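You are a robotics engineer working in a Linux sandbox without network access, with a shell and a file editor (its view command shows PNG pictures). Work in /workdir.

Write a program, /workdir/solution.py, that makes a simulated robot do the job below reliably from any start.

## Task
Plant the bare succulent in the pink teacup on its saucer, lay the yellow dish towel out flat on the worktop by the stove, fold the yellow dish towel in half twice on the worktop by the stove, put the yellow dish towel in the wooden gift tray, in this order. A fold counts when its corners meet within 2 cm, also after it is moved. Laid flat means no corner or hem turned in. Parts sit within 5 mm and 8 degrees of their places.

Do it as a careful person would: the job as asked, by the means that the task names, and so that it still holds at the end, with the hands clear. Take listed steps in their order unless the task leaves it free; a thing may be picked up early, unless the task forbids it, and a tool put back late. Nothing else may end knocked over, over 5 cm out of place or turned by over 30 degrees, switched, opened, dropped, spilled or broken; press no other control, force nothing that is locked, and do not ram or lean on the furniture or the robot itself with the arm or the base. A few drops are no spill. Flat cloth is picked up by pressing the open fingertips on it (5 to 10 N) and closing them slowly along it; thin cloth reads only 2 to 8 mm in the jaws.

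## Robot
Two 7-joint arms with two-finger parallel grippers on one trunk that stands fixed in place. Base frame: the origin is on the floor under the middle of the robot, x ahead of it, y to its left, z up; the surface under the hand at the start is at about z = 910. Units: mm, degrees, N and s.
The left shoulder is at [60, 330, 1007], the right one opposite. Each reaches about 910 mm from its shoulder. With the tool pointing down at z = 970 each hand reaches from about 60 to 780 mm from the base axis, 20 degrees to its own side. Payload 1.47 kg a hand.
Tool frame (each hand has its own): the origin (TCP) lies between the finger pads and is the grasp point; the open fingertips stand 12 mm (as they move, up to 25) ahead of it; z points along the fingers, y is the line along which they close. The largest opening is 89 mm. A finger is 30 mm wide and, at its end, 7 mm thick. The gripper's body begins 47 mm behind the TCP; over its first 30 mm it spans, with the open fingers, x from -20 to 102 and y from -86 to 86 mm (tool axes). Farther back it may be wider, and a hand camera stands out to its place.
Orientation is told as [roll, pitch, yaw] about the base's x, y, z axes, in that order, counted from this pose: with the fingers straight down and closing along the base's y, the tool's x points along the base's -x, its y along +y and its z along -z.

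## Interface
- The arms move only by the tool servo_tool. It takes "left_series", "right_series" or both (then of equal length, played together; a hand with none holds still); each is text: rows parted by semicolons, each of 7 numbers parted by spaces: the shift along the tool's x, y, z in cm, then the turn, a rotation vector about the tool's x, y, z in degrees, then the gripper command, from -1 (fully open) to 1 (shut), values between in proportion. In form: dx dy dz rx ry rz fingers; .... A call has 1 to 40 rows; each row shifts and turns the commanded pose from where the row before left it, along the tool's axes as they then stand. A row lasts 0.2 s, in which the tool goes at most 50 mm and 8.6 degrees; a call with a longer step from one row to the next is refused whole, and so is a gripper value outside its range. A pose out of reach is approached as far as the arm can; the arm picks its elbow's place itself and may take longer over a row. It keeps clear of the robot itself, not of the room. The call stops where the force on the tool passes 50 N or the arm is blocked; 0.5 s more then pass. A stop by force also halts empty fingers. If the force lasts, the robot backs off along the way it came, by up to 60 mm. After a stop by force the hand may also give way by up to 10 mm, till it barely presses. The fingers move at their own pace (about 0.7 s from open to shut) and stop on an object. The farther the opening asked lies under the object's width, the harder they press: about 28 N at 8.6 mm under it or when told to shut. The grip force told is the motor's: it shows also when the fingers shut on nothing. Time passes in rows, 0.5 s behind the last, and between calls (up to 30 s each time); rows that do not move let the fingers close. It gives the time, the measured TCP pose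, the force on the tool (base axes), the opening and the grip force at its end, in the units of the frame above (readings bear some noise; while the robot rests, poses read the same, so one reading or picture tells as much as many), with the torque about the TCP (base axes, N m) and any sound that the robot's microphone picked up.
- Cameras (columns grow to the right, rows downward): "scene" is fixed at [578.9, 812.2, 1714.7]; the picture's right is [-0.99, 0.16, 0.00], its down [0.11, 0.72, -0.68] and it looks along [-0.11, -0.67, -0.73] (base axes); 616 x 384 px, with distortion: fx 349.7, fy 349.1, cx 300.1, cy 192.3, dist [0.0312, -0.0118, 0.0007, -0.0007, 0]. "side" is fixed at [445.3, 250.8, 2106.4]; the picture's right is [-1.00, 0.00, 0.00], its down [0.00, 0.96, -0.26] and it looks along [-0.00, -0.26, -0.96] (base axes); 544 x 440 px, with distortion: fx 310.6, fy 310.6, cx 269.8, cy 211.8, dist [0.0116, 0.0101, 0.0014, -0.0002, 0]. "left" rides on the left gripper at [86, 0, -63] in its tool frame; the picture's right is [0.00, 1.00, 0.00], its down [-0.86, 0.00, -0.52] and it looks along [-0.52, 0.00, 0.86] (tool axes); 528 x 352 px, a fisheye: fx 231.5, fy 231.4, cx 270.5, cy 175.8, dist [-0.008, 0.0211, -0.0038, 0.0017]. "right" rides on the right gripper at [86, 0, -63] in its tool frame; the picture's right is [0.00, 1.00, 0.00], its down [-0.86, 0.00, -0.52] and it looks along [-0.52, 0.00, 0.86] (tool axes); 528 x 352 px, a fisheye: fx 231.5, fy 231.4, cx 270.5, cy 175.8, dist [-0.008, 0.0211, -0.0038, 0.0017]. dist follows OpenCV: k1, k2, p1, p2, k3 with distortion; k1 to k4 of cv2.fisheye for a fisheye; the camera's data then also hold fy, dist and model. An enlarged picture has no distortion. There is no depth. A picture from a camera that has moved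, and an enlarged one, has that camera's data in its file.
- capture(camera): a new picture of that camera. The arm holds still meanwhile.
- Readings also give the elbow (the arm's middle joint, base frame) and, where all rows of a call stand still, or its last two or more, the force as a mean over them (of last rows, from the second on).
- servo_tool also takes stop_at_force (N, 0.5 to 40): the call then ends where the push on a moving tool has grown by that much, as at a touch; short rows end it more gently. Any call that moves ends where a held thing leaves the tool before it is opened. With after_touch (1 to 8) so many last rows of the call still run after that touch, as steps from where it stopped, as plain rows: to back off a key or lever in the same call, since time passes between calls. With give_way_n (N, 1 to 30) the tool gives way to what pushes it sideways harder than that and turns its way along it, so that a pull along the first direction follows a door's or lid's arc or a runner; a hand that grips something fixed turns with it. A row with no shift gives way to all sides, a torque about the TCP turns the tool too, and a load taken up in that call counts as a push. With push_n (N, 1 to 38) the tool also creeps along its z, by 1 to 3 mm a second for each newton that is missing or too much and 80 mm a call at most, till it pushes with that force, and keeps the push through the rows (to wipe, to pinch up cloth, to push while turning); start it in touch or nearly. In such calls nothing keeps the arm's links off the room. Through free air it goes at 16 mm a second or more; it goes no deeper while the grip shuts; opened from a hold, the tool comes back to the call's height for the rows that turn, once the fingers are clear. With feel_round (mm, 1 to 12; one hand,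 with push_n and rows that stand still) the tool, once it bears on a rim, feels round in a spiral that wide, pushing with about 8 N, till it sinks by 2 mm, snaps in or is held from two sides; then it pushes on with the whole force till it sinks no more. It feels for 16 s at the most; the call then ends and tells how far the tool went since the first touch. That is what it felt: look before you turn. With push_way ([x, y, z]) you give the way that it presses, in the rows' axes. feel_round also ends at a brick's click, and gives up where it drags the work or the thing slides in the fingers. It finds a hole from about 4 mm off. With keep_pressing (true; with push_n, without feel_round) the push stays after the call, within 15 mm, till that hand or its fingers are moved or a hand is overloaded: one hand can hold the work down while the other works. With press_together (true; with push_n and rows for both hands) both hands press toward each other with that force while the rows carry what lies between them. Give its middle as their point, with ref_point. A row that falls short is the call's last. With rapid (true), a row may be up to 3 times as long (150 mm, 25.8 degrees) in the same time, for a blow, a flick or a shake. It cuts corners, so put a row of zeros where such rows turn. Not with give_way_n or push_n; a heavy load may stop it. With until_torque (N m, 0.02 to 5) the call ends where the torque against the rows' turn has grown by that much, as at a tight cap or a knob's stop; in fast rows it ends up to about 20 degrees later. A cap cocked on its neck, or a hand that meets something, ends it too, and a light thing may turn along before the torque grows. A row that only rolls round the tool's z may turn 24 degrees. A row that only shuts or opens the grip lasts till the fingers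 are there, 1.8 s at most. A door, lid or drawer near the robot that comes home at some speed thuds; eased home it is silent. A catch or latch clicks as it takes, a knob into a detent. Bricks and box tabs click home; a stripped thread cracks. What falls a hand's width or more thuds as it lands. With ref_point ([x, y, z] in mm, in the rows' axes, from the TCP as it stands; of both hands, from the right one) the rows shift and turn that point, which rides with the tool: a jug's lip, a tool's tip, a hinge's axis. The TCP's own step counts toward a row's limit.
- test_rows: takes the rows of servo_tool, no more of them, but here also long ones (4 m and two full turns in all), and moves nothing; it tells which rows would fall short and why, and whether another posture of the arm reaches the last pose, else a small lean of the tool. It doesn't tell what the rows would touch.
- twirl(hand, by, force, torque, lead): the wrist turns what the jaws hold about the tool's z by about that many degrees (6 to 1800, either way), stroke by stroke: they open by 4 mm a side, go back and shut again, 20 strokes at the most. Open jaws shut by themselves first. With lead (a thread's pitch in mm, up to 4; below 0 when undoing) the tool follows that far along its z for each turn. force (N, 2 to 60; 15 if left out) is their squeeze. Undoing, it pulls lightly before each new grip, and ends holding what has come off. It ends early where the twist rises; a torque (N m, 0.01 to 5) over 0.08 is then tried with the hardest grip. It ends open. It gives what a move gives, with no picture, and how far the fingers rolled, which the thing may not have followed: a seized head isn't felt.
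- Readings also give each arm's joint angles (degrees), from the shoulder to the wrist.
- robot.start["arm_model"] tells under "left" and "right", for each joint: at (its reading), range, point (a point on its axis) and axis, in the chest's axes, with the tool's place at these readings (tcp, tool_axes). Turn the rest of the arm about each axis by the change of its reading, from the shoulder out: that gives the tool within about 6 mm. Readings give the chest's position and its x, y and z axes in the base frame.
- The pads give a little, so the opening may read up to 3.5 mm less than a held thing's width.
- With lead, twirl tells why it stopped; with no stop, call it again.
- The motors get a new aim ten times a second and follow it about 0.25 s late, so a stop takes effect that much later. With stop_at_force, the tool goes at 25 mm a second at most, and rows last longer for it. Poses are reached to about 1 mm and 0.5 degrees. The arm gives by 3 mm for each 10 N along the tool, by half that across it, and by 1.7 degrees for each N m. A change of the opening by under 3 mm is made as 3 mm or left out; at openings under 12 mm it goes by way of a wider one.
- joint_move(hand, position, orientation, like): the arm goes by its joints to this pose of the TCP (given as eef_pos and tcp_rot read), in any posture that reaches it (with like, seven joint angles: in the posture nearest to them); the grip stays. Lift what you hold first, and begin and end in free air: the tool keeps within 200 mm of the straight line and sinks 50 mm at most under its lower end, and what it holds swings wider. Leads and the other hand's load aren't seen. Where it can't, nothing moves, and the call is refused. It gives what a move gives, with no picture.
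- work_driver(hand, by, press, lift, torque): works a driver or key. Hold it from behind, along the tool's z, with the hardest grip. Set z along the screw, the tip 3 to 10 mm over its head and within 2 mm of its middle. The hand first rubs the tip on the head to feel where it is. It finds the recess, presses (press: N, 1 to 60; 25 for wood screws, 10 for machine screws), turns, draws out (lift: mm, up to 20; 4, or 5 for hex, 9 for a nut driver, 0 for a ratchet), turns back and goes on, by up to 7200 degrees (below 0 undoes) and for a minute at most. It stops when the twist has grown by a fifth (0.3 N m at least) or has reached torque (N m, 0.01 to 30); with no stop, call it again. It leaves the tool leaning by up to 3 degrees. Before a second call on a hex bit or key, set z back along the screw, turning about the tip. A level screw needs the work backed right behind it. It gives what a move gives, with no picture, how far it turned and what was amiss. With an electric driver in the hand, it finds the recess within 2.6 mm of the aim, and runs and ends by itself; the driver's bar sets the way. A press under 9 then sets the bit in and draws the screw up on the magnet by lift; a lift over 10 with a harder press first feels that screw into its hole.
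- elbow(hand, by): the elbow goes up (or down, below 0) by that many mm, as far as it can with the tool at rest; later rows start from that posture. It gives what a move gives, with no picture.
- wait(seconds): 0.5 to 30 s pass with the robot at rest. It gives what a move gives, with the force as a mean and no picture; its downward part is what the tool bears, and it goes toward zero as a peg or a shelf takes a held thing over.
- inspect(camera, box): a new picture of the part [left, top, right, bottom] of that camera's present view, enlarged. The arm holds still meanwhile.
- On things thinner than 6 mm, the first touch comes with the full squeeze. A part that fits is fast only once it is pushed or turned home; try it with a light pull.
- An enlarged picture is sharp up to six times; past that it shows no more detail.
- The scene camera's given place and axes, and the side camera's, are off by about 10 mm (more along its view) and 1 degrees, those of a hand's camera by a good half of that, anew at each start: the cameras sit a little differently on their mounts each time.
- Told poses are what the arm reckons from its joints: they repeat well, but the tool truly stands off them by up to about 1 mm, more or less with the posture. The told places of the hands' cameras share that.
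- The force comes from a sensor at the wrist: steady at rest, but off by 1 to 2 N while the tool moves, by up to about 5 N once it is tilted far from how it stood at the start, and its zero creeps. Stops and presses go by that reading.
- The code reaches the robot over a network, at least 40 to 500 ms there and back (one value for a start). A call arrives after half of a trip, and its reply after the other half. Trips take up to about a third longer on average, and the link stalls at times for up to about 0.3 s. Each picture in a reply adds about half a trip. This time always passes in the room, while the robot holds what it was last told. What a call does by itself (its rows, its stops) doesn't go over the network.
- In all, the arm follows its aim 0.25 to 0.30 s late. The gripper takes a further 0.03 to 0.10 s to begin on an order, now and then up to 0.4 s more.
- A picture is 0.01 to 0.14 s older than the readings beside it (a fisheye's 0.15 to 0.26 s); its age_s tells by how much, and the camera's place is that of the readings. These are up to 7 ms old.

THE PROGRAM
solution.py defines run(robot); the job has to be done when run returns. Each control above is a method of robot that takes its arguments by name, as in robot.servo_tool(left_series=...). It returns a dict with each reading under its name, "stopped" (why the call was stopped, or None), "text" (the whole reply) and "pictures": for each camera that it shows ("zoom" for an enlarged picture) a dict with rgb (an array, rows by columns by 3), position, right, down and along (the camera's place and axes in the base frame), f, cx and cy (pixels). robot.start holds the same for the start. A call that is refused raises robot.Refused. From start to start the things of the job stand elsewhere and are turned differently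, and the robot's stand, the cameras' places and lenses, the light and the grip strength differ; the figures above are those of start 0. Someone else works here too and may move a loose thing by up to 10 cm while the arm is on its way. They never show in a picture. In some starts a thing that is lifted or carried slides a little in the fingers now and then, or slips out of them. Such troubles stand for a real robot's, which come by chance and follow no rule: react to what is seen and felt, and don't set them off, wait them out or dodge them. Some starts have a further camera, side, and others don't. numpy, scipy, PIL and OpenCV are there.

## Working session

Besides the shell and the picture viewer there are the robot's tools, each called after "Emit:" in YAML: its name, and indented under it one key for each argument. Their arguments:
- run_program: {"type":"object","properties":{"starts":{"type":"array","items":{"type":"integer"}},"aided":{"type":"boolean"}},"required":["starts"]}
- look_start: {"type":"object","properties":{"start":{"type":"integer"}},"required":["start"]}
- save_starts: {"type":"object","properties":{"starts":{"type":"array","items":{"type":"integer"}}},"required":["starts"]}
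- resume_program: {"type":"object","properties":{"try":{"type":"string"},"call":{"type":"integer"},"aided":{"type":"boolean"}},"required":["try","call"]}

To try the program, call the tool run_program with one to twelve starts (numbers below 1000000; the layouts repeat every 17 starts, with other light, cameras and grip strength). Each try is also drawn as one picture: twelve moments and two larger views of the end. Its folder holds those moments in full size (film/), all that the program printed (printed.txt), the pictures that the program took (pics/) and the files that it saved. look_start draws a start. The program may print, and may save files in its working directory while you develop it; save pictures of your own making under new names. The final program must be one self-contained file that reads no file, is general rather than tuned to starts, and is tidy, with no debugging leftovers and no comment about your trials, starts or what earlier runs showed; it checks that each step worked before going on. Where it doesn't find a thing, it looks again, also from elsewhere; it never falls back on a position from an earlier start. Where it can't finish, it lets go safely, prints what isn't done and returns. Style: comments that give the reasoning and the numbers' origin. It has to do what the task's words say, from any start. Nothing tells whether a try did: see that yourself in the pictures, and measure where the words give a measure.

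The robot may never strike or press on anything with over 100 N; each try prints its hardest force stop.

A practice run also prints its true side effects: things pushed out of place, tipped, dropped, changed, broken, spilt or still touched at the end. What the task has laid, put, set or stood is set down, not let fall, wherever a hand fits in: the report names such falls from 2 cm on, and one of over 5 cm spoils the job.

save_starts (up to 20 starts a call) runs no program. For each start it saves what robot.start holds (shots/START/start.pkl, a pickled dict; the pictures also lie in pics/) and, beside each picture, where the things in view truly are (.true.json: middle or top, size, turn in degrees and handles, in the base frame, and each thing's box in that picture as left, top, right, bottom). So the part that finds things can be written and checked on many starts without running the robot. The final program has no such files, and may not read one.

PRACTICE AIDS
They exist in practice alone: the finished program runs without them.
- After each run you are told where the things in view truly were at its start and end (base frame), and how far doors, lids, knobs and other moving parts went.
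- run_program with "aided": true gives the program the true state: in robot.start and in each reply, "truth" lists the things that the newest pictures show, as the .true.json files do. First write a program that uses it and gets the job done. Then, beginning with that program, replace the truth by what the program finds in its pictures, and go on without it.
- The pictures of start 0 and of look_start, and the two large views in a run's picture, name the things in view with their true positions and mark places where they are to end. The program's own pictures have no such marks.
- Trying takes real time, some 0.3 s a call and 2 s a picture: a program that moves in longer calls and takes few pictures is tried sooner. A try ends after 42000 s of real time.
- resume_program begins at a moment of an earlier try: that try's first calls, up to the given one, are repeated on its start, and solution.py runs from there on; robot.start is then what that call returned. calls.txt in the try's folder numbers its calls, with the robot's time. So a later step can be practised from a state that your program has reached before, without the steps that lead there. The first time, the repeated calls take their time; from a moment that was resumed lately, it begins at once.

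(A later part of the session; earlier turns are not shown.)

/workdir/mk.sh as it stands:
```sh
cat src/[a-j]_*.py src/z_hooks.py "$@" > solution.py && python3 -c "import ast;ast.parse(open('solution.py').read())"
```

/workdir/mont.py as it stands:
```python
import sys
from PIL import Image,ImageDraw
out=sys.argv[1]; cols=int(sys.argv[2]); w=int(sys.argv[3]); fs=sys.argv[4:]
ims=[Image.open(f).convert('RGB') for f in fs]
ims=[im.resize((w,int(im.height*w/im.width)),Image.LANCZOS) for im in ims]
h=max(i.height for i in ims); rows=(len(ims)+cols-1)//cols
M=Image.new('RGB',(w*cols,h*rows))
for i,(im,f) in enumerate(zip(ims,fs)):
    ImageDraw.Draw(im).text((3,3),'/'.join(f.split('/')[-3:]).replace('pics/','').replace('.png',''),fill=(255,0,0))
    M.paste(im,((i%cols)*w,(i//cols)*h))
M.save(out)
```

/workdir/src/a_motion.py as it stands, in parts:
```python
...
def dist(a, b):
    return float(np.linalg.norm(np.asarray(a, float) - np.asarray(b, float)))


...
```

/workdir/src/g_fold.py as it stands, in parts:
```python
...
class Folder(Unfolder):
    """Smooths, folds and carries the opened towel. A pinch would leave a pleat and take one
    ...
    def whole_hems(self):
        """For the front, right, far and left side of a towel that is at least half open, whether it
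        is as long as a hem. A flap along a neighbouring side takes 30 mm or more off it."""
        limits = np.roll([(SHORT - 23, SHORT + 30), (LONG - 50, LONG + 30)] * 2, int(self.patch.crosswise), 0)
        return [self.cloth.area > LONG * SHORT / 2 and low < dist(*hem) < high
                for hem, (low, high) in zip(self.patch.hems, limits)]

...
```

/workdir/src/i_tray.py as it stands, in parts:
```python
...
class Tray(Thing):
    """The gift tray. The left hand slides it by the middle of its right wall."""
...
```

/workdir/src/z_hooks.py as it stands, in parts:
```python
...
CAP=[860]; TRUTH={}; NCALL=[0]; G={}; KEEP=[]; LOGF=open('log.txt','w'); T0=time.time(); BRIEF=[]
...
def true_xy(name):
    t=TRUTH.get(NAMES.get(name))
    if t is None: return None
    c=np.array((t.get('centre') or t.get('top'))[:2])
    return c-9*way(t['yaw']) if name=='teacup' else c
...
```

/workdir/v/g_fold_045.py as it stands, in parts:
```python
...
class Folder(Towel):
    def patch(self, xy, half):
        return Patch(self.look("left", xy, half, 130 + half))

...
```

```bash
cd /workdir && sed -e 's/array//g; s/np.float64//g; s/  */ /g' runs/052_start16/log.txt | cut -c1-330; python3 mont.py v/m.png 2 700 $(ls runs/052_start16/pics/*.png | tail -2)
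```

```text
#1 t8 True {'left': (([ 261., 100., 1010.]), 270, ([0., 0.]), 1, [-10.7, -51.3, 42.6, 138.2, 31.8, 85.2, 106.2], [-134.0, 257.0, 1219.9]), 'right': (([ 261., -180., 1010.]), 90, ([0., 0.]), 0, [-12.7, -58.1, 32.9, 145.5, 27.3, 88.4, 94.9], [-154.0, -251.9, 1199.0])} None
#2 t14 True {'left': (([ 217.7, 161.7, 1065.2]), 90, ([35., 3.]), 1, [49.9, -69.2, 18.0, 155.1, -14.3, 76.9, -29.9], [-117.0, 516.0, 1158.0]), 'right': (([ 217.9, -234.1, 1063.8]), 270, ([ 35. , -21.3]), 1, [50.4, -69.3, 19.8, 155.1, -22.7, 92.0, -33.0], [-117.1, -516.0, 1157.0])} None
#3 t18 True {'left': (([219.7, 161.7, 910.2]), 90, ([35., 3.]), 1, [115.6, -71.1, -30.9, 173.2, -60.7, 94.1, 24.5], [197.9, 554.9, 1145.1]), 'right': (([ 219.9, -234.1, 908.8]), 270, ([ 35. , -21.3]), 2, [57.2, -68.5, 27.7, 178.2, -15.4, 74.7, -18.4], [-99.1, -532.0, 1158.0])} None
#4 t19 True {'left': (([220.7, 161.7, 952.2]), 90, ([35., 3.]), 2, [116.9, -72.5, -24.9, 167.5, -55.4, 99.5, 20.6], [200.0, 555.9, 1141.1]), 'right': (([ 220.9, -234.1, 950.8]), 270, ([ 35. , -21.3]), 2, [55.1, -71.2, 24.4, 172.5, -18.1, 80.5, -23.7], [-108.2, -533.1, 1147.1])} None
#5 t22 True {'left': (([177.1, 161.8, 936.9]), 90, ([35., 3.]), 1, [121.3, -67.5, -19.3, 169.6, -47.8, 97.4, 29.1], [205.0, 535.9, 1165.1]), 'right': (([ 177.4, -234.7, 935.3]), 270, ([ 35. , -21.3]), 0, [63.9, -73.3, 32.3, 173.3, -9.1, 87.4, -17.4], [-83.1, -557.9, 1134.1])} None
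#6 t23 True {'left': (([186.1, 161.8, 999.9]), 90, ([35., 3.]), 1, [122.1, -68.4, -15.7, 160.0, -45.1, 105.4, 23.1], [207.1, 537.2, 1162.0]), 'right': (([ 186.4, -234.7, 998.3]), 270, ([ 35. , -21.3]), 1, [58.8, -73.5, 25.9, 164.6, -15.7, 92.6, -24.4], [-98.0, -546.9, 1134.9])} None
#7 t26 True {'left': (([186.1, 178.2, 999.7]), 90, ([35. , 7.1]), 1, [121.2, -66.9, -14.7, 159.6, -42.8, 108.0, 22.3], [201.1, 536.9, 1169.0]), 'right': (([ 186.5, -251.2, 997.7]), 270, ([ 35. , -25.4]), 1, [58.9, -73.2, 27.1, 165.0, -16.7, 95.6, -25.4], [-98.1, -545.8, 1137.3])} None
#8 t26 take_hem depth [23.7 23.7] span 431 w [0.0, 0.0] F [([0.3, 0.1, 0.3]), ([ 0. , 0.2, -0.3])] T 565,125,21 665,151,16 776,-11,1 623,106,49 open 0.18 top 81 d 103 196 198 67 251 69
#11 t31 True {'left': (([ 141.7, 161.8, 1087.8]), 90, ([20., 3.]), 1, [122.9, -61.7, -13.4, 139.8, -30.1, 111.4, 19.0], [196.9, 520.0, 1191.1]), 'right': (([ 141.9, -234.3, 1086.2]), 270, ([ 20. , -21.3]), 1, [51.2, -64.8, 20.1, 142.5, -10.6, 108.9, -33.7], [-107.0, -509.1, 1175.9])} None
#12 t33 True {'left': (([ 325.8, 161.7, 1133.9]), 90, ([10., 3.]), 2, [124.2, -62.3, -37.0, 117.5, -47.0, 116.6, -6.3], [221.1, 511.1, 1180.0]), 'right': (([ 325.9, -234.2, 1132.3]), 270, ([ 10. , -21.3]), 1, [43.5, -34.7, -2.0, 122.9, -23.8, 98.4, -50.4], [-28.0, -416.0, 1278.1])} None
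#13 t40 True {'left': (([ 372.2, 77.8, 1040. ]), 290, ([0., 0.]), 1, [88.3, -21.1, -42.1, 120.0, -14.3, 76.6, 161.6], [93.0, 400.2, 1294.1]), 'right': (([ 527.8, -77.8, 1040. ]), 160, ([0., 0.]), 2, [30.5, 10.1, -2.4, 92.4, 0.7, 77.2, 47.7], [150.0, -280.0, 1286.0])} None
#14 t44 True {'left': (([ 432.8, 37.8, 1040. ]), 200, ([0., 0.]), 2, [118.6, -4.3, -78.0, 105.7, -4.5, 75.4, 61.8], [110.1, 315.1, 1300.0]), 'right': (([ 277.2, -117.8, 1040. ]), 70, ([0., 0.]), 1, [27.9, -35.6, 12.6, 135.9, 7.3, 79.2, 146.9], [-59.0, -380.0, 1275.0])} None
#15 t45 True {'left': (([ 447.8, 37.8, 1090. ]), 200, ([0., 0.]), 1, [113.2, 6.0, -80.2, 95.4, 5.9, 83.4, 52.6], [92.1, 274.0, 1297.1]), 'right': (([ 292.2, -117.8, 1090. ]), 70, ([0., 0.]), 1, [26.5, -32.2, 11.5, 125.4, 5.9, 86.4, 146.1], [-45.0, -371.0, 1282.2])} None
#16 t48 JM left [113.2, 6.0, -80.2, 95.4, 5.9, 83.4, 52.6] > [51.6, 1.7, -15.0, 94.8, 0.6, 83.6, 56.5] off [ 0.2 0.4 -0.1]
#17 t50 True {'left': (([ 447.8, 37.8, 1040. ]), 200, ([0., 0.]), 0, [51.3, 1.2, -14.4, 103.6, 0.2, 75.1, 56.8], [106.0, 294.0, 1298.9]), 'right': (([ 292.2, -117.8, 1040. ]), 70, ([0., 0.]), 1, [26.3, -33.4, 12.3, 134.3, 7.0, 78.5, 145.3], [-51.1, -371.9, 1280.0])} None
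#18 t53 True {'left': (([ 372.2, 77.8, 1040. ]), 290, ([0., 0.]), 1, [46.5, -15.1, -6.7, 120.5, -1.9, 74.6, 150.7], [46.0, 353.0, 1303.1]), 'right': (([ 527.8, -77.8, 1040. ]), 160, ([0., 0.]), 3, [28.7, 10.8, -0.3, 91.9, -0.1, 77.8, 48.4], [153.9, -279.2, 1285.0])} None
#19 t56 True {'left': (([ 300., 110., 1110.]), 270, ([0., 0.]), 1, [48.9, -28.9, -4.6, 120.5, -2.0, 88.3, 135.1], [0.1, 404.9, 1289.0]), 'right': (([ 300., -110., 1110.]), 90, ([0., 0.]), 2, [31.0, -30.0, 8.1, 121.2, 4.2, 88.0, 128.0], [-31.0, -376.0, 1287.1])} None
#20 t58 True {'left': (([ 284.1, 90.5, 1054.2]), 270, ([-5., 0.]), 1, [50.9, -26.6, -5.1, 127.2, 1.3, 82.8, 136.1], [9.9, 399.1, 1292.1]), 'right': (([ 284.1, -90.5, 1054.2]), 90, ([-5., 0.]), 1, [31.7, -26.5, 10.0, 126.7, 7.8, 83.8, 129.3], [-17.0, -366.9, 1292.0])} None
#21 t61 True {'left': (([ 413.9, 90.5, 1029.9]), 270, ([-35., 0.]), 1, [40.8, 17.6, -19.1, 86.0, 18.7, 110.2, 112.0], [173.9, 253.9, 1270.9]), 'right': (([ 413.9, -90.5, 1029.9]), 90, ([-35., 0.]), 1, [24.4, 16.6, 1.0, 86.2, 14.8, 108.9, 116.2], [182.1, -274.0, 1273.0])} None
#22 t62 True {'left': (([ 467.2, 90.5, 1017.2]), 270, ([-45., 0.]), 0, [31.2, 39.3, -17.7, 58.1, 25.2, 127.0, 110.2], [260.1, 226.9, 1202.0]), 'right': (([ 467.2, -90.5, 1017.2]), 90, ([-45., 0.]), 1, [20.6, 37.8, 0.8, 59.4, 17.7, 124.1, 116.0], [267.1, -251.1, 1206.0])} None
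#23 t64 True {'left': (([ 512.4, 93.5, 1050.7]), 270, ([-30.8, -7.4]), 1, [29.8, 33.7, -19.0, 58.3, 26.2, 117.3, 107.3], [245.1, 243.9, 1223.1]), 'right': (([ 512.4, -93.5, 1050.7]), 90, ([-30.8, 7.4]), 1, [18.8, 32.5, -0.2, 59.0, 17.9, 114.9, 112.3], [251.1, -264.9, 1226.1])} None
#24 t68 True {'right': (([ 270., -400., 1200.]), 90, ([0., 0.]), 2, [10.4, -43.4, -13.0, 112.3, -9.4, 110.3, 87.7], [-98.9, -370.9, 1254.9])} None
#25 t72 True {'left': (([ 370., -180., 1480.]), 270, ([ 32.2, -53. ]), 2, [58.0, 6.2, 1.0, 54.5, -0.7, 57.3, 149.4], [103.9, 258.1, 1293.0])} None
#26 t76 True {'left': (([ 135., -40., 1470.]), 212, ([ 7.9, -39.2]), 1, [71.8, -12.3, 4.1, 54.5, 2.3, 98.0, 109.1], [52.9, 340.1, 1303.9])} None
#27 t78 True {'left': (([ 135., -40., 1300.]), 212, ([0., 0.]), 2, [70.5, -0.2, 8.1, 58.1, -0.1, 122.1, 110.5], [70.1, 279.0, 1299.9])} None
#28 t80 True {'left': (([ 135., -40., 1060.]), 212, ([0., 0.]), 1, [71.7, -19.8, 5.7, 121.4, 2.1, 78.4, 108.6], [39.0, 376.0, 1300.0])} None
#29 t84 True {'left': (([ 533.6, 209.1, 1240. ]), 212, ([ 1.9, -0.5]), 2, [41.6, 15.9, -39.3, 53.7, 11.1, 111.8, 39.9], [170.9, 276.0, 1278.0])} None
#30 t85 True {'left': (([ 584.5, 240.9, 1280. ]), 212, ([15.8, -2.7]), 1, [38.8, 13.9, -40.1, 53.8, 11.3, 99.0, 36.4], [165.9, 288.0, 1281.9])} None
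```

View /workdir/runs/052_start16/film.png

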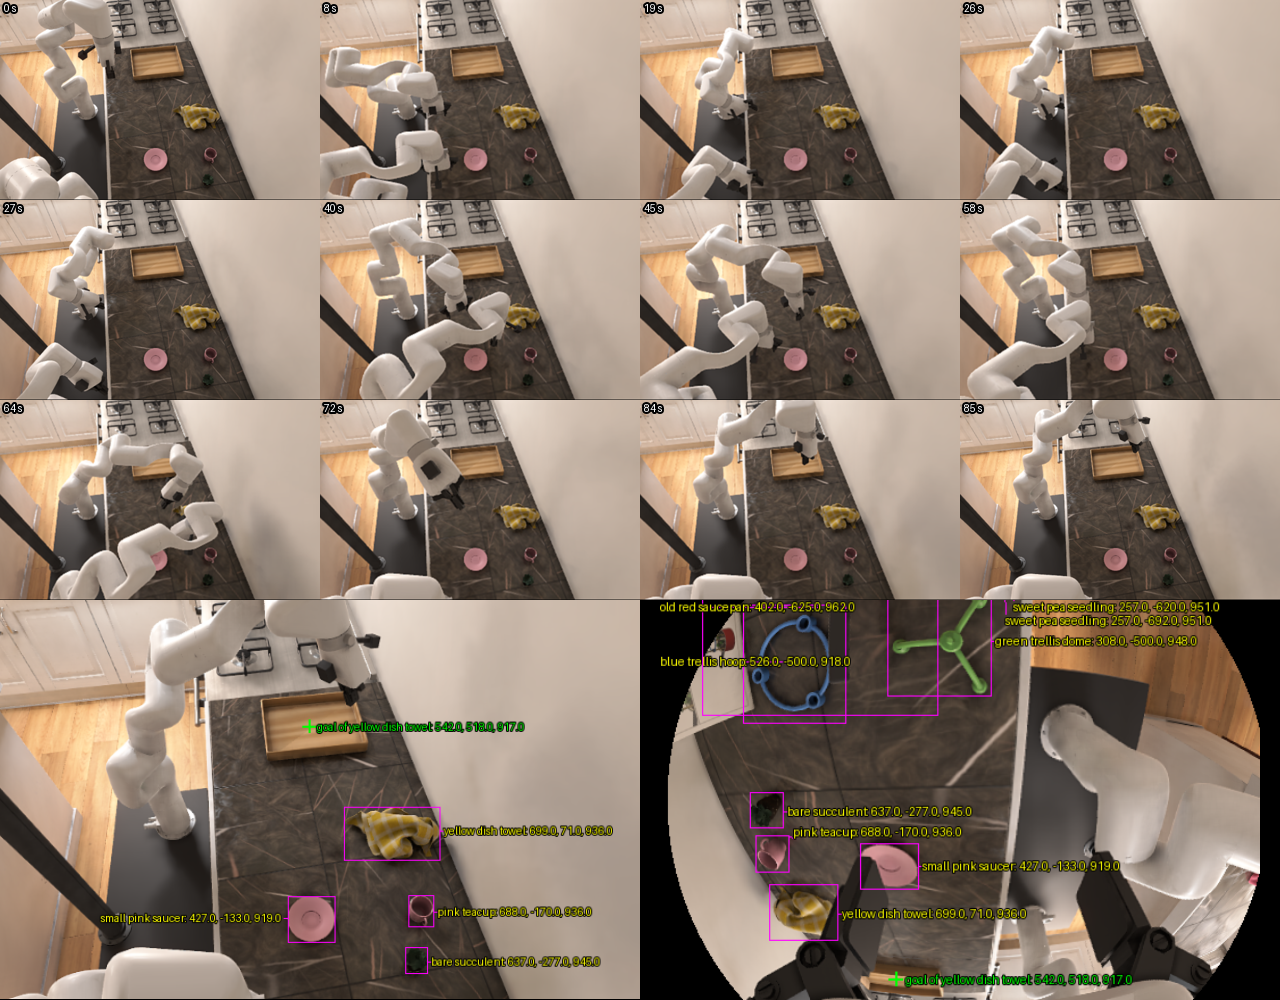

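```bash
cd /workdir && cat > src/e34.py <<'EOF'
CAP[0]=800
_fl=Folder.flatten; FORCED=[]
def flatten(self):
    t=true_xy('gift tray') if 'HOME' not in G else G['HOME']
    if not FORCED and any(dist(t,p)<15 for p in ((616,328),(577,432))) and self.whole_hems()[0] and not self.patch.crosswise:
        FORCED.append(1); self.relaid=3
    _fl(self)
Folder.flatten=flatten
_ti=Tray.__init__
def ti(self,*r): _ti(self,*r); G['HOME']=self.home[0]
Tray.__init__=ti
EOF
sh mk.sh src/e34.py
```

```text
(no output)
```

Emit:
run_program:
  starts: [0,1,2,8,16,4,6,9,13,15,10,12]
  aided: true

```text
start 0: the program ran to its end; ended at 225 s after 142 calls; force stops 0; side effects: none; picture: runs/053_start0/film.png
truly, at the start (base frame, mm): small pink saucer middle [423.0, -155.0, 919.0], turned -49.0 degrees; pink teacup middle [636.0, -259.0, 936.0], turned -49.0 degrees; bare succulent middle [704.0, -349.0, 945.0], turned -71.0 degrees; yellow dish towel middle [620.0, 68.0, 939.0], its own corners [[582.0, 206.0, 922.0], [647.0, 153.0, 911.0], [676.0, -35.0, 911.0], [571.0, 126.0, 948.0]], 17% lying open; worktop by the stove top [510.0, 0.0, 910.0], turned -90.0 degrees; tray top [572.0, 393.0, 917.0], turned -112.0 degrees; green trellis dome middle [308.0, -550.0, 948.0], turned -90.0 degrees; sweet pea seedling middle [257.0, -670.0, 951.0], turned -90.0 degrees; old red saucepan middle [402.0, -675.0, 962.0], turned -90.0 degrees; sweet pea seedling middle [257.0, -742.0, 951.0], turned -90.0 degrees; beaded cane middle [462.0, -895.0, 1060.0], turned -90.0 degrees; sweet pea seedling middle [257.0, -814.0, 951.0], turned -90.0 degrees; blue trellis hoop middle [526.0, -550.0, 918.0], turned -90.0 degrees; beaded cane middle [462.0, -945.0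, 1060.0], turned -90.0 degrees; yellow ball finial middle [252.0, -882.0, 929.0], turned -90.0 degrees; beaded cane middle [462.0, -995.0, 1060.0], turned -90.0 degrees
truly, at the end (base frame, mm): small pink saucer middle [562.0, -360.0, 919.0], turned -78.0 degrees; pink teacup middle [565.0, -368.0, 941.0], turned -60.0 degrees; bare succulent middle [775.0, -373.0, 931.0], turned -80.0 degrees; yellow dish towel middle [620.0, 68.0, 939.0], its own corners [[582.0, 206.0, 922.0], [647.0, 153.0, 911.0], [676.0, -35.0, 911.0], [571.0, 126.0, 948.0]], 17% lying open; worktop by the stove top [510.0, 0.0, 910.0], turned -90.0 degrees; tray top [572.0, 393.0, 917.0], turned -112.0 degrees; green trellis dome middle [308.0, -550.0, 948.0], turned -90.0 degrees; sweet pea seedling middle [257.0, -670.0, 951.0], turned -90.0 degrees; blue trellis hoop middle [526.0, -550.0, 918.0], turned -90.0 degrees; wooden gift tray middle [572.0, 393.0, 930.0], turned -112.0 degrees; sweet pea seedling middle [257.0, -742.0, 951.0], turned -90.0 degrees; old red saucepan middle [402.0, -675.0, 962.0], turned -90.0 degrees
Stopped: the succulent is not in the jaws
Not done: plant the succulent in the teacup on its saucer; lay the towel out flat; fold the towel in half twice; put the towel in the gift tray; slide the gift tray back to its place
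AGAIN(bring:what the hand carried slipped out) AGAIN(persist:the succulent is not in the jaws) AGAIN(put_plant:the succulent has been moved) AGAIN(persist:the succulent is not in the jaws) AGAIN(put_plant:the succulent has been moved) AGAIN(persist:the succulent is not in the jaws) end[84/84/88] t225 rt397

start 1: the program ran to its end; ended at 594 s after 332 calls; force stops 0; side effects: none; picture: runs/053_start1/film.png
truly, at the start (base frame, mm): small pink saucer middle [522.0, -450.0, 919.0], turned 119.0 degrees; pink teacup middle [690.0, -453.0, 936.0], turned -128.0 degrees; bare succulent middle [730.0, -616.0, 945.0], turned 131.0 degrees; yellow dish towel middle [606.0, -141.0, 936.0], its own corners [[568.0, 1.0, 926.0], [646.0, -67.0, 914.0], [600.0, -250.0, 912.0], [579.0, -76.0, 953.0]], 19% lying open; worktop by the stove top [510.0, -200.0, 910.0], turned -90.0 degrees; tray top [636.0, 195.0, 917.0], turned -94.0 degrees; green trellis dome middle [308.0, -750.0, 948.0], turned -90.0 degrees; sweet pea seedling middle [257.0, -870.0, 951.0], turned -90.0 degrees; sweet pea seedling middle [257.0, -942.0, 951.0], turned -90.0 degrees; old red saucepan middle [402.0, -875.0, 962.0], turned -90.0 degrees; sweet pea seedling middle [257.0, -1014.0, 951.0], turned -90.0 degrees; blue trellis hoop middle [526.0, -750.0, 918.0], turned -90.0 degrees
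truly, at the end (base frame, mm): small pink saucer middle [524.0, -449.0, 919.0], turned 119.0 degrees; pink teacup middle [517.0, -456.0, 941.0], turned -131.0 degrees; bare succulent middle [521.0, -450.0, 962.0], turned 141.0 degrees; yellow dish towel middle [628.0, 195.0, 922.0], its own corners [[517.0, 120.0, 922.0], [517.0, 127.0, 920.0], [516.0, 126.0, 918.0], [519.0, 127.0, 923.0]], 26% lying open; worktop by the stove top [510.0, -200.0, 910.0], turned -90.0 degrees; tray top [632.0, 197.0, 917.0], turned -93.0 degrees; cooker oven dial middle [180.0, 547.0, 833.0], turned to 0.0 degrees (shut 0.0, open 260.0); green trellis dome middle [308.0, -750.0, 948.0], turned -90.0 degrees
truly, parts that move: cooker oven dial turns from 0 (shut) to 260 (open) degrees: 0 at the start, 0 to 0 on the way, 0 at the end; left back unit cupboard door turns from 0 (shut) to 94 (open) degrees: 0 at the start, 0 to 0 on the way, 0 at the end
The job is done.
planted 1.1 2.1 tilt 0 0 AGAIN(w:the towel's tip did not come up on the workto) short! short! short! s529 s282 no:15/0.96 relay FLAT:7/1.0 f1ok(231,324,4)[3/5] f2ok(166,239,9)[3/6/8/8/6/7] f2ok(168,236,5)[2/7/7/5/7/3] in planted 1.1 2.1 tilt 0 0 end[2/7/7/5/7/3] t594 rt2293

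start 2: the program ran to its end; ended at 651 s after 298 calls; force stops 0; side effects: none; picture: runs/053_start2/film.png
truly, at the start (base frame, mm): small pink saucer middle [418.0, -210.0, 919.0], turned -13.0 degrees; pink teacup middle [634.0, -30.0, 936.0], turned 103.0 degrees; bare succulent middle [731.0, -265.0, 945.0], turned 56.0 degrees; yellow dish towel middle [704.0, 117.0, 937.0], its own corners [[592.0, 218.0, 916.0], [687.0, 194.0, 911.0], [765.0, 19.0, 911.0], [649.0, 173.0, 952.0]], 19% lying open; worktop by the stove top [510.0, 100.0, 910.0], turned -90.0 degrees; tray top [492.0, 491.0, 917.0], turned -96.0 degrees; green trellis dome middle [308.0, -450.0, 948.0], turned -90.0 degrees; sweet pea seedling middle [257.0, -570.0, 951.0], turned -90.0 degrees; sweet pea seedling middle [257.0, -642.0, 951.0], turned -90.0 degrees; old red saucepan middle [402.0, -575.0, 962.0], turned -90.0 degrees; sweet pea seedling middle [257.0, -714.0, 951.0], turned -90.0 degrees; beaded cane middle [462.0, -795.0, 1060.0], turned -90.0 degrees; blue trellis hoop middle [526.0, -450.0, 918.0], turned -90.0 degrees; yellow ball finial middle [252.0, -782.0, 929.0], turned -90.0 degrees; beaded cane middle [462.0, -845.0, 1060.0], turned -90.0 degrees
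truly, at the end (base frame, mm): small pink saucer middle [559.0, -286.0, 919.0], turned -26.0 degrees; pink teacup middle [561.0, -276.0, 941.0], turned 81.0 degrees; bare succulent middle [559.0, -287.0, 962.0], turned 57.0 degrees; yellow dish towel middle [489.0, 489.0, 920.0], its own corners [[374.0, 419.0, 923.0], [373.0, 429.0, 919.0], [374.0, 424.0, 918.0], [375.0, 430.0, 924.0]], 27% lying open; worktop by the stove top [510.0, 100.0, 910.0], turned -90.0 degrees; tray top [491.0, 491.0, 917.0], turned -96.0 degrees; green trellis dome middle [308.0, -450.0, 948.0], turned -90.0 degrees; sweet pea seedling middle [257.0, -570.0, 951.0], turned -90.0 degrees; sweet pea seedling middle [257.0, -642.0, 951.0], turned -90.0 degrees; wooden gift tray middle [491.0, 491.0, 930.0], turned -96.0 degrees; old red saucepan middle [402.0, -575.0, 962.0], turned -90.0 degrees; blue trellis hoop middle [526.0, -450.0, 918.0], turned -90.0 degrees; sweet pea seedling middle [257.0, -714.0, 951.0], turned -90.0 degrees
The job is done.
planted 1.3 2.2 tilt 0 0 short! short! short! short! s545 s279 no:10/0.91 relay FLAT:7/1.0 f1ok(231,323,5)[9/8] f2ok(165,239,8)[7/12/13/9/8/8] f2ok(172,238,5)[5/11/11/7/7/5] in planted 1.3 2.2 tilt 0 0 end[5/11/10/8/7/5] t650 rt2411

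start 8: the program ran to its end; ended at 803 s after 422 calls; force stops 0; side effects: none; picture: runs/053_start8/film.png
truly, at the start (base frame, mm): small pink saucer middle [561.0, -138.0, 919.0], turned -61.0 degrees; pink teacup middle [727.0, -345.0, 936.0], turned -78.0 degrees; bare succulent middle [475.0, -354.0, 945.0], turned -77.0 degrees; yellow dish towel middle [707.0, 34.0, 934.0], its own corners [[575.0, 76.0, 917.0], [676.0, 116.0, 926.0], [815.0, -34.0, 911.0], [635.0, 67.0, 951.0]], 22% lying open; worktop by the stove top [510.0, 0.0, 910.0], turned -90.0 degrees; tray top [564.0, 311.0, 917.0], turned -96.0 degrees
truly, at the end (base frame, mm): small pink saucer middle [562.0, -284.0, 919.0], turned -77.0 degrees; pink teacup middle [564.0, -294.0, 941.0], turned -73.0 degrees; bare succulent middle [563.0, -287.0, 962.0], turned -70.0 degrees; yellow dish towel middle [462.0, 13.0, 911.0], its own corners [[690.0, 168.0, 912.0], [681.0, -142.0, 923.0], [234.0, -141.0, 911.0], [239.0, 176.0, 911.0]], 100% lying open; worktop by the stove top [510.0, 0.0, 910.0], turned -90.0 degrees; tray top [635.0, 370.0, 917.0], turned -90.0 degrees; wooden gift tray middle [635.0, 370.0, 930.0], turned -90.0 degrees; green trellis dome middle [308.0, -550.0, 948.0], turned -90.0 degrees; sweet pea seedling middle [257.0, -670.0, 951.0], turned -90.0 degrees; blue trellis hoop middle [526.0, -550.0, 918.0], turned -90.0 degrees; sweet pea seedling middle [257.0, -742.0, 951.0], turned -90.0 degrees; old red saucepan middle [402.0, -675.0, 962.0], turned -90.0 degrees
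planted 1.5 2.3 tilt 0 0 short! short! short! short! short! s465 short! short! short! s574 s243 no:14/0.93 relay FLAT:7/0.99 f1ok(233,323,5)[5/8] f2BAD(163,249,20)[5/12/14/10/12/7] AGAIN(pack:the fold's corners do not meet) f1BAD(164,249,20)[5/12/14/10/12/7] short! short! short! s239 short! short! short! short! s552 s279 PRESS no:14/0.94 relay CAP end[] t803 rt3321

start 16: the program ran to its end; ended at 800 s after 386 calls; force stops 0; side effects: gift towel is still touched; picture: runs/053_start16/film.png
truly, at the start (base frame, mm): small pink saucer middle [427.0, -133.0, 919.0], turned 146.0 degrees; pink teacup middle [688.0, -170.0, 936.0], turned -91.0 degrees; bare succulent middle [637.0, -277.0, 945.0], turned -174.0 degrees; yellow dish towel middle [699.0, 71.0, 936.0], its own corners [[565.0, 125.0, 931.0], [665.0, 151.0, 926.0], [776.0, -11.0, 911.0], [623.0, 106.0, 959.0]], 18% lying open; worktop by the stove top [510.0, 50.0, 910.0], turned -90.0 degrees; tray top [542.0, 518.0, 917.0], turned -92.0 degrees; green trellis dome middle [308.0, -500.0, 948.0], turned -90.0 degrees; sweet pea seedling middle [257.0, -620.0, 951.0], turned -90.0 degrees; sweet pea seedling middle [257.0, -692.0, 951.0], turned -90.0 degrees; old red saucepan middle [402.0, -625.0, 962.0], turned -90.0 degrees; sweet pea seedling middle [257.0, -764.0, 951.0], turned -90.0 degrees; blue trellis hoop middle [526.0, -500.0, 918.0], turned -90.0 degrees; beaded cane middle [462.0, -845.0, 1060.0], turned -90.0 degrees
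truly, at the end (base frame, mm): small pink saucer middle [539.0, -288.0, 919.0], turned 123.0 degrees; pink teacup middle [539.0, -296.0, 941.0], turned -101.0 degrees; bare succulent middle [541.0, -286.0, 962.0], turned -175.0 degrees; yellow dish towel middle [631.0, 521.0, 920.0], its own corners [[524.0, 445.0, 918.0], [524.0, 450.0, 923.0], [525.0, 440.0, 921.0], [523.0, 444.0, 920.0]], 27% lying open; worktop by the stove top [510.0, 50.0, 910.0], turned -90.0 degrees; tray top [634.0, 519.0, 917.0], turned -90.0 degrees; wooden gift tray middle [634.0, 519.0, 930.0], turned -90.0 degrees; green trellis dome middle [308.0, -500.0, 948.0], turned -90.0 degrees; sweet pea seedling middle [257.0, -620.0, 951.0], turned -90.0 degrees; blue trellis hoop middle [526.0, -500.0, 918.0], turned -90.0 degrees; sweet pea seedling middle [257.0, -692.0, 951.0], turned -90.0 degrees; old red saucepan middle [402.0, -625.0, 962.0], turned -90.0 degrees
planted 1.9 1.2 tilt 0 0 short! short! short! short! short! s459 short! short! short! short! short! s566 s225 no:19/0.77 TURN-90 no:20/0.78 AGAIN(w:the hem does not stick out far enough) no:23/0.8 relayX no:15/1.0 TURN90 FLAT:8/1.0 f1ok(230,321,6)[8/5] f2ok(164,235,15)[8/3/6/6/5/7] f2BAD(169,265,13)[10/2/7/4/5/6] AGAIN(w:the folds have come apart) CAP end[10/2/7/4/5/6] t800 rt2778

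start 4: the program ran to its end; ended at 627 s after 361 calls; force stops 0; side effects: none; picture: runs/053_start4/film.png
truly, at the start (base frame, mm): small pink saucer middle [536.0, -353.0, 919.0], turned -81.0 degrees; pink teacup middle [663.0, -267.0, 936.0], turned -63.0 degrees; bare succulent middle [684.0, -448.0, 945.0], turned -152.0 degrees; yellow dish towel middle [559.0, -6.0, 933.0], its own corners [[477.0, 102.0, 922.0], [572.0, 69.0, 923.0], [613.0, -117.0, 911.0], [497.0, 37.0, 946.0]], 19% lying open; worktop by the stove top [510.0, 0.0, 910.0], turned -90.0 degrees; tray top [535.0, 471.0, 917.0], turned -83.0 degrees
truly, at the end (base frame, mm): small pink saucer middle [536.0, -353.0, 919.0], turned -81.0 degrees; pink teacup middle [537.0, -360.0, 941.0], turned -66.0 degrees; bare succulent middle [533.0, -353.0, 962.0], turned -145.0 degrees; yellow dish towel middle [539.0, 468.0, 921.0], its own corners [[439.0, 383.0, 923.0], [449.0, 376.0, 918.0], [445.0, 376.0, 919.0], [440.0, 375.0, 920.0]], 27% lying open; worktop by the stove top [510.0, 0.0, 910.0], turned -90.0 degrees; tray top [536.0, 471.0, 917.0], turned -83.0 degrees; green trellis dome middle [308.0, -550.0, 948.0], turned -90.0 degrees; sweet pea seedling middle [257.0, -670.0, 951.0], turned -90.0 degrees; wooden gift tray middle [536.0, 471.0, 930.0], turned -83.0 degrees; blue trellis hoop middle [526.0, -550.0, 918.0], turned -90.0 degrees; old red saucepan middle [402.0, -675.0, 962.0], turned -90.0 degrees
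The job is done.
planted 2.9 1.3 tilt 0 0 s344 short! short! short! s412 s511 s271 PRESS no:20/0.83 relay FLAT:4/1.0 f1ok(233,323,7)[8/4] f2ok(163,239,9)[7/8/15/6/7/12] f2ok(168,237,7)[5/8/14/5/9/10] in planted 2.9 1.3 tilt 0 0 end[4/8/13/5/10/9] t627 rt2634

start 6: the program ran to its end; ended at 625 s after 321 calls; force stops 0; side effects: none; picture: runs/053_start6/film.png
truly, at the start (base frame, mm): small pink saucer middle [573.0, -280.0, 919.0], turned -95.0 degrees; pink teacup middle [706.0, -235.0, 936.0], turned 177.0 degrees; bare succulent middle [765.0, -419.0, 945.0], turned -141.0 degrees; yellow dish towel middle [598.0, -93.0, 933.0], its own corners [[492.0, 3.0, 922.0], [610.0, -12.0, 911.0], [667.0, -211.0, 911.0], [542.0, -77.0, 965.0]], 23% lying open; worktop by the stove top [510.0, -100.0, 910.0], turned -90.0 degrees; tray top [552.0, 305.0, 917.0], turned -117.0 degrees; green trellis dome middle [308.0, -650.0, 948.0], turned -90.0 degrees; sweet pea seedling middle [257.0, -770.0, 951.0], turned -90.0 degrees; sweet pea seedling middle [257.0, -842.0, 951.0], turned -90.0 degrees; wooden gift tray middle [552.0, 305.0, 930.0], turned -117.0 degrees; old red saucepan middle [402.0, -775.0, 962.0], turned -90.0 degrees; blue trellis hoop middle [526.0, -650.0, 918.0], turned -90.0 degrees
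truly, at the end (base frame, mm): small pink saucer middle [573.0, -280.0, 919.0], turned -95.0 degrees; pink teacup middle [564.0, -279.0, 941.0], turned 174.0 degrees; bare succulent middle [574.0, -279.0, 962.0], turned -128.0 degrees; yellow dish towel middle [549.0, 312.0, 920.0], its own corners [[416.0, 287.0, 922.0], [419.0, 298.0, 920.0], [417.0, 295.0, 918.0], [424.0, 309.0, 924.0]], 27% lying open; worktop by the stove top [510.0, -100.0, 910.0], turned -90.0 degrees; tray top [552.0, 307.0, 917.0], turned -117.0 degrees; green trellis dome middle [308.0, -650.0, 948.0], turned -90.0 degrees; wooden gift tray middle [552.0, 307.0, 930.0], turned -117.0 degrees
truly, parts that move: cooker oven dial turns from 0 (shut) to 260 (open) degrees: 0 at the start, 0 to 0 on the way, 0 at the end
The job is done.
planted 0.1 1.4 tilt 0 0 short! short! short! short! short! s478 short! short! short! s546 s239 no:15/0.87 relay FLAT:10/1.0 f1ok(229,323,5)[6/10] f2ok(162,228,8)[8/17/17/9/9/6] f2ok(169,236,6)[3/23/13/16/12/12] in planted 0.1 1.4 tilt 0 0 end[4/23/11/16/9/12] t625 rt2371

start 9: the program ran to its end; ended at 612 s after 346 calls; force stops 0; side effects: none; picture: runs/053_start9/film.png
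truly, at the start (base frame, mm): small pink saucer middle [497.0, -260.0, 919.0], turned -95.0 degrees; pink teacup middle [699.0, -249.0, 936.0], turned -146.0 degrees; bare succulent middle [692.0, -499.0, 945.0], turned 149.0 degrees; yellow dish towel middle [605.0, -54.0, 935.0], its own corners [[531.0, 64.0, 937.0], [625.0, 32.0, 911.0], [653.0, -172.0, 911.0], [575.0, 33.0, 944.0]], 22% lying open; worktop by the stove top [510.0, -50.0, 910.0], turned -90.0 degrees; tray top [499.0, 310.0, 917.0], turned -84.0 degrees; green trellis dome middle [308.0, -600.0, 948.0], turned -90.0 degrees; sweet pea seedling middle [257.0, -720.0, 951.0], turned -90.0 degrees; sweet pea seedling middle [257.0, -792.0, 951.0], turned -90.0 degrees; old red saucepan middle [402.0, -725.0, 962.0], turned -90.0 degrees; sweet pea seedling middle [257.0, -864.0, 951.0], turned -90.0 degrees; beaded cane middle [462.0, -945.0, 1060.0], turned -90.0 degrees; blue trellis hoop middle [526.0, -600.0, 918.0], turned -90.0 degrees; yellow ball finial middle [252.0, -932.0, 929.0], turned -90.0 degrees; beaded cane middle [462.0, -995.0, 1060.0], turned -90.0 degrees
truly, at the end (base frame, mm): small pink saucer middle [559.0, -286.0, 919.0], turned -99.0 degrees; pink teacup middle [553.0, -292.0, 941.0], turned -148.0 degrees; bare succulent middle [559.0, -288.0, 962.0], turned 169.0 degrees; yellow dish towel middle [494.0, 312.0, 921.0], its own corners [[392.0, 227.0, 925.0], [395.0, 230.0, 918.0], [393.0, 229.0, 920.0], [394.0, 221.0, 921.0]], 27% lying open; worktop by the stove top [510.0, -50.0, 910.0], turned -90.0 degrees; tray top [496.0, 310.0, 917.0], turned -84.0 degrees; green trellis dome middle [308.0, -600.0, 948.0], turned -90.0 degrees; wooden gift tray middle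 [496.0, 310.0, 930.0], turned -84.0 degrees; sweet pea seedling middle [257.0, -720.0, 951.0], turned -90.0 degrees; blue trellis hoop middle [526.0, -600.0, 918.0], turned -90.0 degrees
truly, parts that move: cooker oven dial turns from 0 (shut) to 260 (open) degrees: 0 at the start, 0 to 0 on the way, 0 at the end; left back unit cupboard door turns from 0 (shut) to 94 (open) degrees: 0 at the start, 0 to 0 on the way, 0 at the end
The job is done.
planted 2.0 1.8 tilt 0 0 s489 short! short! short! s519 s257 PRESS no:27/0.83 relay FLAT:6/1.0 f1ok(233,324,5)[5/1] f2ok(167,238,4)[4/5/9/10/9/10] f2ok(170,238,3)[3/7/8/7/5/8] in planted 2.0 1.8 tilt 0 0 end[3/7/8/8/5/9] t612 rt2286

start 13: the program ran to its end; ended at 525 s after 295 calls; force stops 0; side effects: none; picture: runs/053_start13/film.png
truly, at the start (base frame, mm): small pink saucer middle [445.0, -308.0, 919.0], turned 28.0 degrees; pink teacup middle [651.0, -232.0, 936.0], turned -117.0 degrees; bare succulent middle [714.0, -408.0, 945.0], turned 171.0 degrees; yellow dish towel middle [602.0, -50.0, 932.0], its own corners [[566.0, 96.0, 932.0], [646.0, 34.0, 911.0], [612.0, -161.0, 911.0], [607.0, -49.0, 967.0]], 21% lying open; worktop by the stove top [510.0, -100.0, 910.0], turned -90.0 degrees; tray top [602.0, 372.0, 917.0], turned -85.0 degrees; green trellis dome middle [308.0, -650.0, 948.0], turned -90.0 degrees; sweet pea seedling middle [257.0, -770.0, 951.0], turned -90.0 degrees; sweet pea seedling middle [257.0, -842.0, 951.0], turned -90.0 degrees; old red saucepan middle [402.0, -775.0, 962.0], turned -90.0 degrees; blue trellis hoop middle [526.0, -650.0, 918.0], turned -90.0 degrees
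truly, at the end (base frame, mm): small pink saucer middle [446.0, -307.0, 919.0], turned 28.0 degrees; pink teacup middle [442.0, -314.0, 941.0], turned -123.0 degrees; bare succulent middle [446.0, -309.0, 962.0], turned -179.0 degrees; yellow dish towel middle [596.0, 366.0, 921.0], its own corners [[497.0, 276.0, 925.0], [491.0, 285.0, 924.0], [493.0, 283.0, 918.0], [495.0, 284.0, 925.0]], 27% lying open; worktop by the stove top [510.0, -100.0, 910.0], turned -90.0 degrees; tray top [600.0, 369.0, 917.0], turned -86.0 degrees; green trellis dome middle [308.0, -650.0, 948.0], turned -90.0 degrees; wooden gift tray middle [600.0, 369.0, 930.0], turned -86.0 degrees
truly, parts that move: cooker oven dial turns from 0 (shut) to 260 (open) degrees: 0 at the start, 0 to 0 on the way, 0 at the end
The job is done.
planted 1.1 2.7 tilt 0 0 short! short! short! s557 s276 no:9/0.96 relay PRESS FLAT:5/1.0 f1ok(231,324,4)[13/3] f2ok(165,241,7)[7/9/13/6/9/7] f2ok(173,238,6)[5/9/11/7/10/3] in planted 1.1 2.7 tilt 0 0 end[6/8/10/7/10/4] t525 rt1810

start 15: the program ran to its end; ended at 801 s after 379 calls; force stops 0; side effects: none; picture: runs/053_start15/film.png
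truly, at the start (base frame, mm): small pink saucer middle [486.0, -186.0, 919.0], turned -130.0 degrees; pink teacup middle [701.0, -228.0, 936.0], turned -105.0 degrees; bare succulent middle [704.0, -326.0, 945.0], turned 126.0 degrees; yellow dish towel middle [654.0, -12.0, 933.0], its own corners [[543.0, 88.0, 917.0], [650.0, 83.0, 927.0], [745.0, -106.0, 911.0], [625.0, 52.0, 961.0]], 21% lying open; worktop by the stove top [510.0, 0.0, 910.0], turned -90.0 degrees; tray top [616.0, 467.0, 917.0], turned -94.0 degrees; green trellis dome middle [308.0, -550.0, 948.0], turned -90.0 degrees; sweet pea seedling middle [257.0, -670.0, 951.0], turned -90.0 degrees; old red saucepan middle [402.0, -675.0, 962.0], turned -90.0 degrees; sweet pea seedling middle [257.0, -742.0, 951.0], turned -90.0 degrees; sweet pea seedling middle [257.0, -814.0, 951.0], turned -90.0 degrees; beaded cane middle [462.0, -895.0, 1060.0], turned -90.0 degrees; blue trellis hoop middle [526.0, -550.0, 918.0], turned -90.0 degrees; beaded cane middle [462.0, -945.0, 1060.0], turned -90.0 degrees; yellow ball finial middle [252.0, -882.0, 929.0], turned -90.0 degrees; beaded cane middle [462.0, -995.0, 1060.0], turned -90.0 degrees
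truly, at the end (base frame, mm): small pink saucer middle [561.0, -286.0, 919.0], turned -144.0 degrees; pink teacup middle [557.0, -293.0, 941.0], turned -110.0 degrees; bare succulent middle [560.0, -286.0, 962.0], turned 132.0 degrees; yellow dish towel middle [283.0, 1.0, 913.0], its own corners [[172.0, -71.0, 908.0], [174.0, -76.0, 912.0], [175.0, -66.0, 914.0], [178.0, -73.0, 905.0]], 26% lying open; worktop by the stove top [510.0, 0.0, 910.0], turned -90.0 degrees; tray top [472.0, 227.0, 917.0], turned -90.0 degrees; wooden gift tray middle [472.0, 227.0, 930.0], turned -90.0 degrees
planted 1.7 1.5 tilt 0 0 short! short! short! short! short! s446 short! short! short! s517 s192 PRESS no:30/0.69 AGAIN(w:a corner is not where it should be) no:12/0.84 TURN-90 no:24/0.86 relayX no:13/1.0 TURN90 no:16/0.96 relay FLAT:5/1.0 f1ok(231,323,4)[5/5] f2ok(166,238,13)[10/5/6/8/6/3] CAP end[10/7/6/11/8/8] t801 rt3009

start 10: the program ran to its end; ended at 687 s after 360 calls; force stops 0; side effects: none; picture: runs/053_start10/film.png
truly, at the start (base frame, mm): small pink saucer middle [373.0, -348.0, 919.0], turned -127.0 degrees; pink teacup middle [644.0, -234.0, 936.0], turned -96.0 degrees; bare succulent middle [549.0, -412.0, 945.0], turned -107.0 degrees; yellow dish towel middle [610.0, -88.0, 935.0], its own corners [[514.0, 22.0, 914.0], [599.0, -12.0, 911.0], [706.0, -175.0, 911.0], [541.0, -45.0, 950.0]], 19% lying open; worktop by the stove top [510.0, -50.0, 910.0], turned -90.0 degrees; tray top [618.0, 326.0, 917.0], turned -78.0 degrees; wooden gift tray middle [618.0, 326.0, 930.0], turned -78.0 degrees
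truly, at the end (base frame, mm): small pink saucer middle [561.0, -309.0, 919.0], turned -121.0 degrees; pink teacup middle [559.0, -319.0, 941.0], turned -105.0 degrees; bare succulent middle [561.0, -309.0, 962.0], turned -96.0 degrees; yellow dish towel middle [618.0, 336.0, 921.0], its own corners [[528.0, 238.0, 924.0], [531.0, 233.0, 924.0], [530.0, 239.0, 927.0], [532.0, 240.0, 918.0]], 27% lying open; worktop by the stove top [510.0, -50.0, 910.0], turned -90.0 degrees; tray top [614.0, 330.0, 917.0], turned -79.0 degrees; green trellis dome middle [308.0, -600.0, 948.0], turned -90.0 degrees; sweet pea seedling middle [257.0, -720.0, 951.0], turned -90.0 degrees; blue trellis hoop middle [526.0, -600.0, 918.0], turned -90.0 degrees; wooden gift tray middle [614.0, 330.0, 930.0], turned -79.0 degrees
The job is done.
planted 1.3 1.3 tilt 0 0 s556 s281 no:10/0.95 TURN-90 no:18/0.97 relayX no:10/1.0 TURN90 no:16/0.96 relay FLAT:6/1.0 f1ok(231,321,6)[5/11] f2ok(164,237,10)[3/7/6/9/5/10] f2ok(171,236,4)[6/7/7/9/4/10] in planted 1.3 1.3 tilt 0 0 end[6/7/5/9/3/9] t687 rt2476

start 12: the program ran to its end; ended at 663 s after 359 calls; force stops 0; side effects: none; picture: runs/053_start12/film.png
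truly, at the start (base frame, mm): small pink saucer middle [567.0, -317.0, 919.0], turned -161.0 degrees; pink teacup middle [581.0, -180.0, 936.0], turned 122.0 degrees; bare succulent middle [705.0, -343.0, 945.0], turned -154.0 degrees; yellow dish towel middle [564.0, -43.0, 930.0], its own corners [[512.0, 102.0, 913.0], [591.0, 41.0, 911.0], [551.0, -136.0, 911.0], [444.0, -108.0, 912.0]], 25% lying open; worktop by the stove top [510.0, 0.0, 910.0], turned -90.0 degrees; tray top [577.0, 433.0, 917.0], turned -92.0 degrees; green trellis dome middle [308.0, -550.0, 948.0], turned -90.0 degrees; sweet pea seedling middle [257.0, -670.0, 951.0], turned -90.0 degrees; old red saucepan middle [402.0, -675.0, 962.0], turned -90.0 degrees; sweet pea seedling middle [257.0, -742.0, 951.0], turned -90.0 degrees; sweet pea seedling middle [257.0, -814.0, 951.0], turned -90.0 degrees; beaded cane middle [462.0, -895.0, 1060.0], turned -90.0 degrees; blue trellis hoop middle [526.0, -550.0, 918.0], turned -90.0 degrees; beaded cane middle [462.0, -945.0, 1060.0], turned -90.0 degrees; yellow ball finial middle [252.0, -882.0, 929.0], turned -90.0 degrees; beaded cane middle [462.0, -995.0, 1060.0], turned -90.0 degrees
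truly, at the end (base frame, mm): small pink saucer middle [567.0, -317.0, 919.0], turned -161.0 degrees; pink teacup middle [565.0, -307.0, 941.0], turned 108.0 degrees; bare succulent middle [568.0, -316.0, 962.0], turned -155.0 degrees; yellow dish towel middle [576.0, 427.0, 920.0], its own corners [[459.0, 367.0, 919.0], [459.0, 360.0, 921.0], [458.0, 367.0, 922.0], [462.0, 365.0, 918.0]], 27% lying open; worktop by the stove top [510.0, 0.0, 910.0], turned -90.0 degrees; tray top [572.0, 433.0, 917.0], turned -91.0 degrees; green trellis dome middle [308.0, -550.0, 948.0], turned -90.0 degrees; sweet pea seedling middle [257.0, -670.0, 951.0], turned -90.0 degrees; blue trellis hoop middle [526.0, -550.0, 918.0], turned -90.0 degrees; wooden gift tray middle [572.0, 433.0, 930.0], turned -91.0 degrees; sweet pea seedling middle [257.0, -742.0, 951.0], turned -90.0 degrees; old red saucepan middle [402.0, -675.0, 962.0], turned -90.0 degrees
The job is done.
AGAIN(put_plant:the succulent has been moved) planted 1.6 0.5 tilt 0 0 short! short! short! s538 s276 no:14/0.91 TURN-90 no:19/0.98 relayX no:15/1.0 TURN90 no:22/0.94 relay FLAT:5/1.0 f1ok(229,322,3)[6/8] f2ok(166,236,9)[4/6/10/6/8/9] f2ok(173,236,6)[7/3/7/5/3/7] in planted 1.6 0.5 tilt 0 0 end[7/3/7/6/3/6] t663 rt2337
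```

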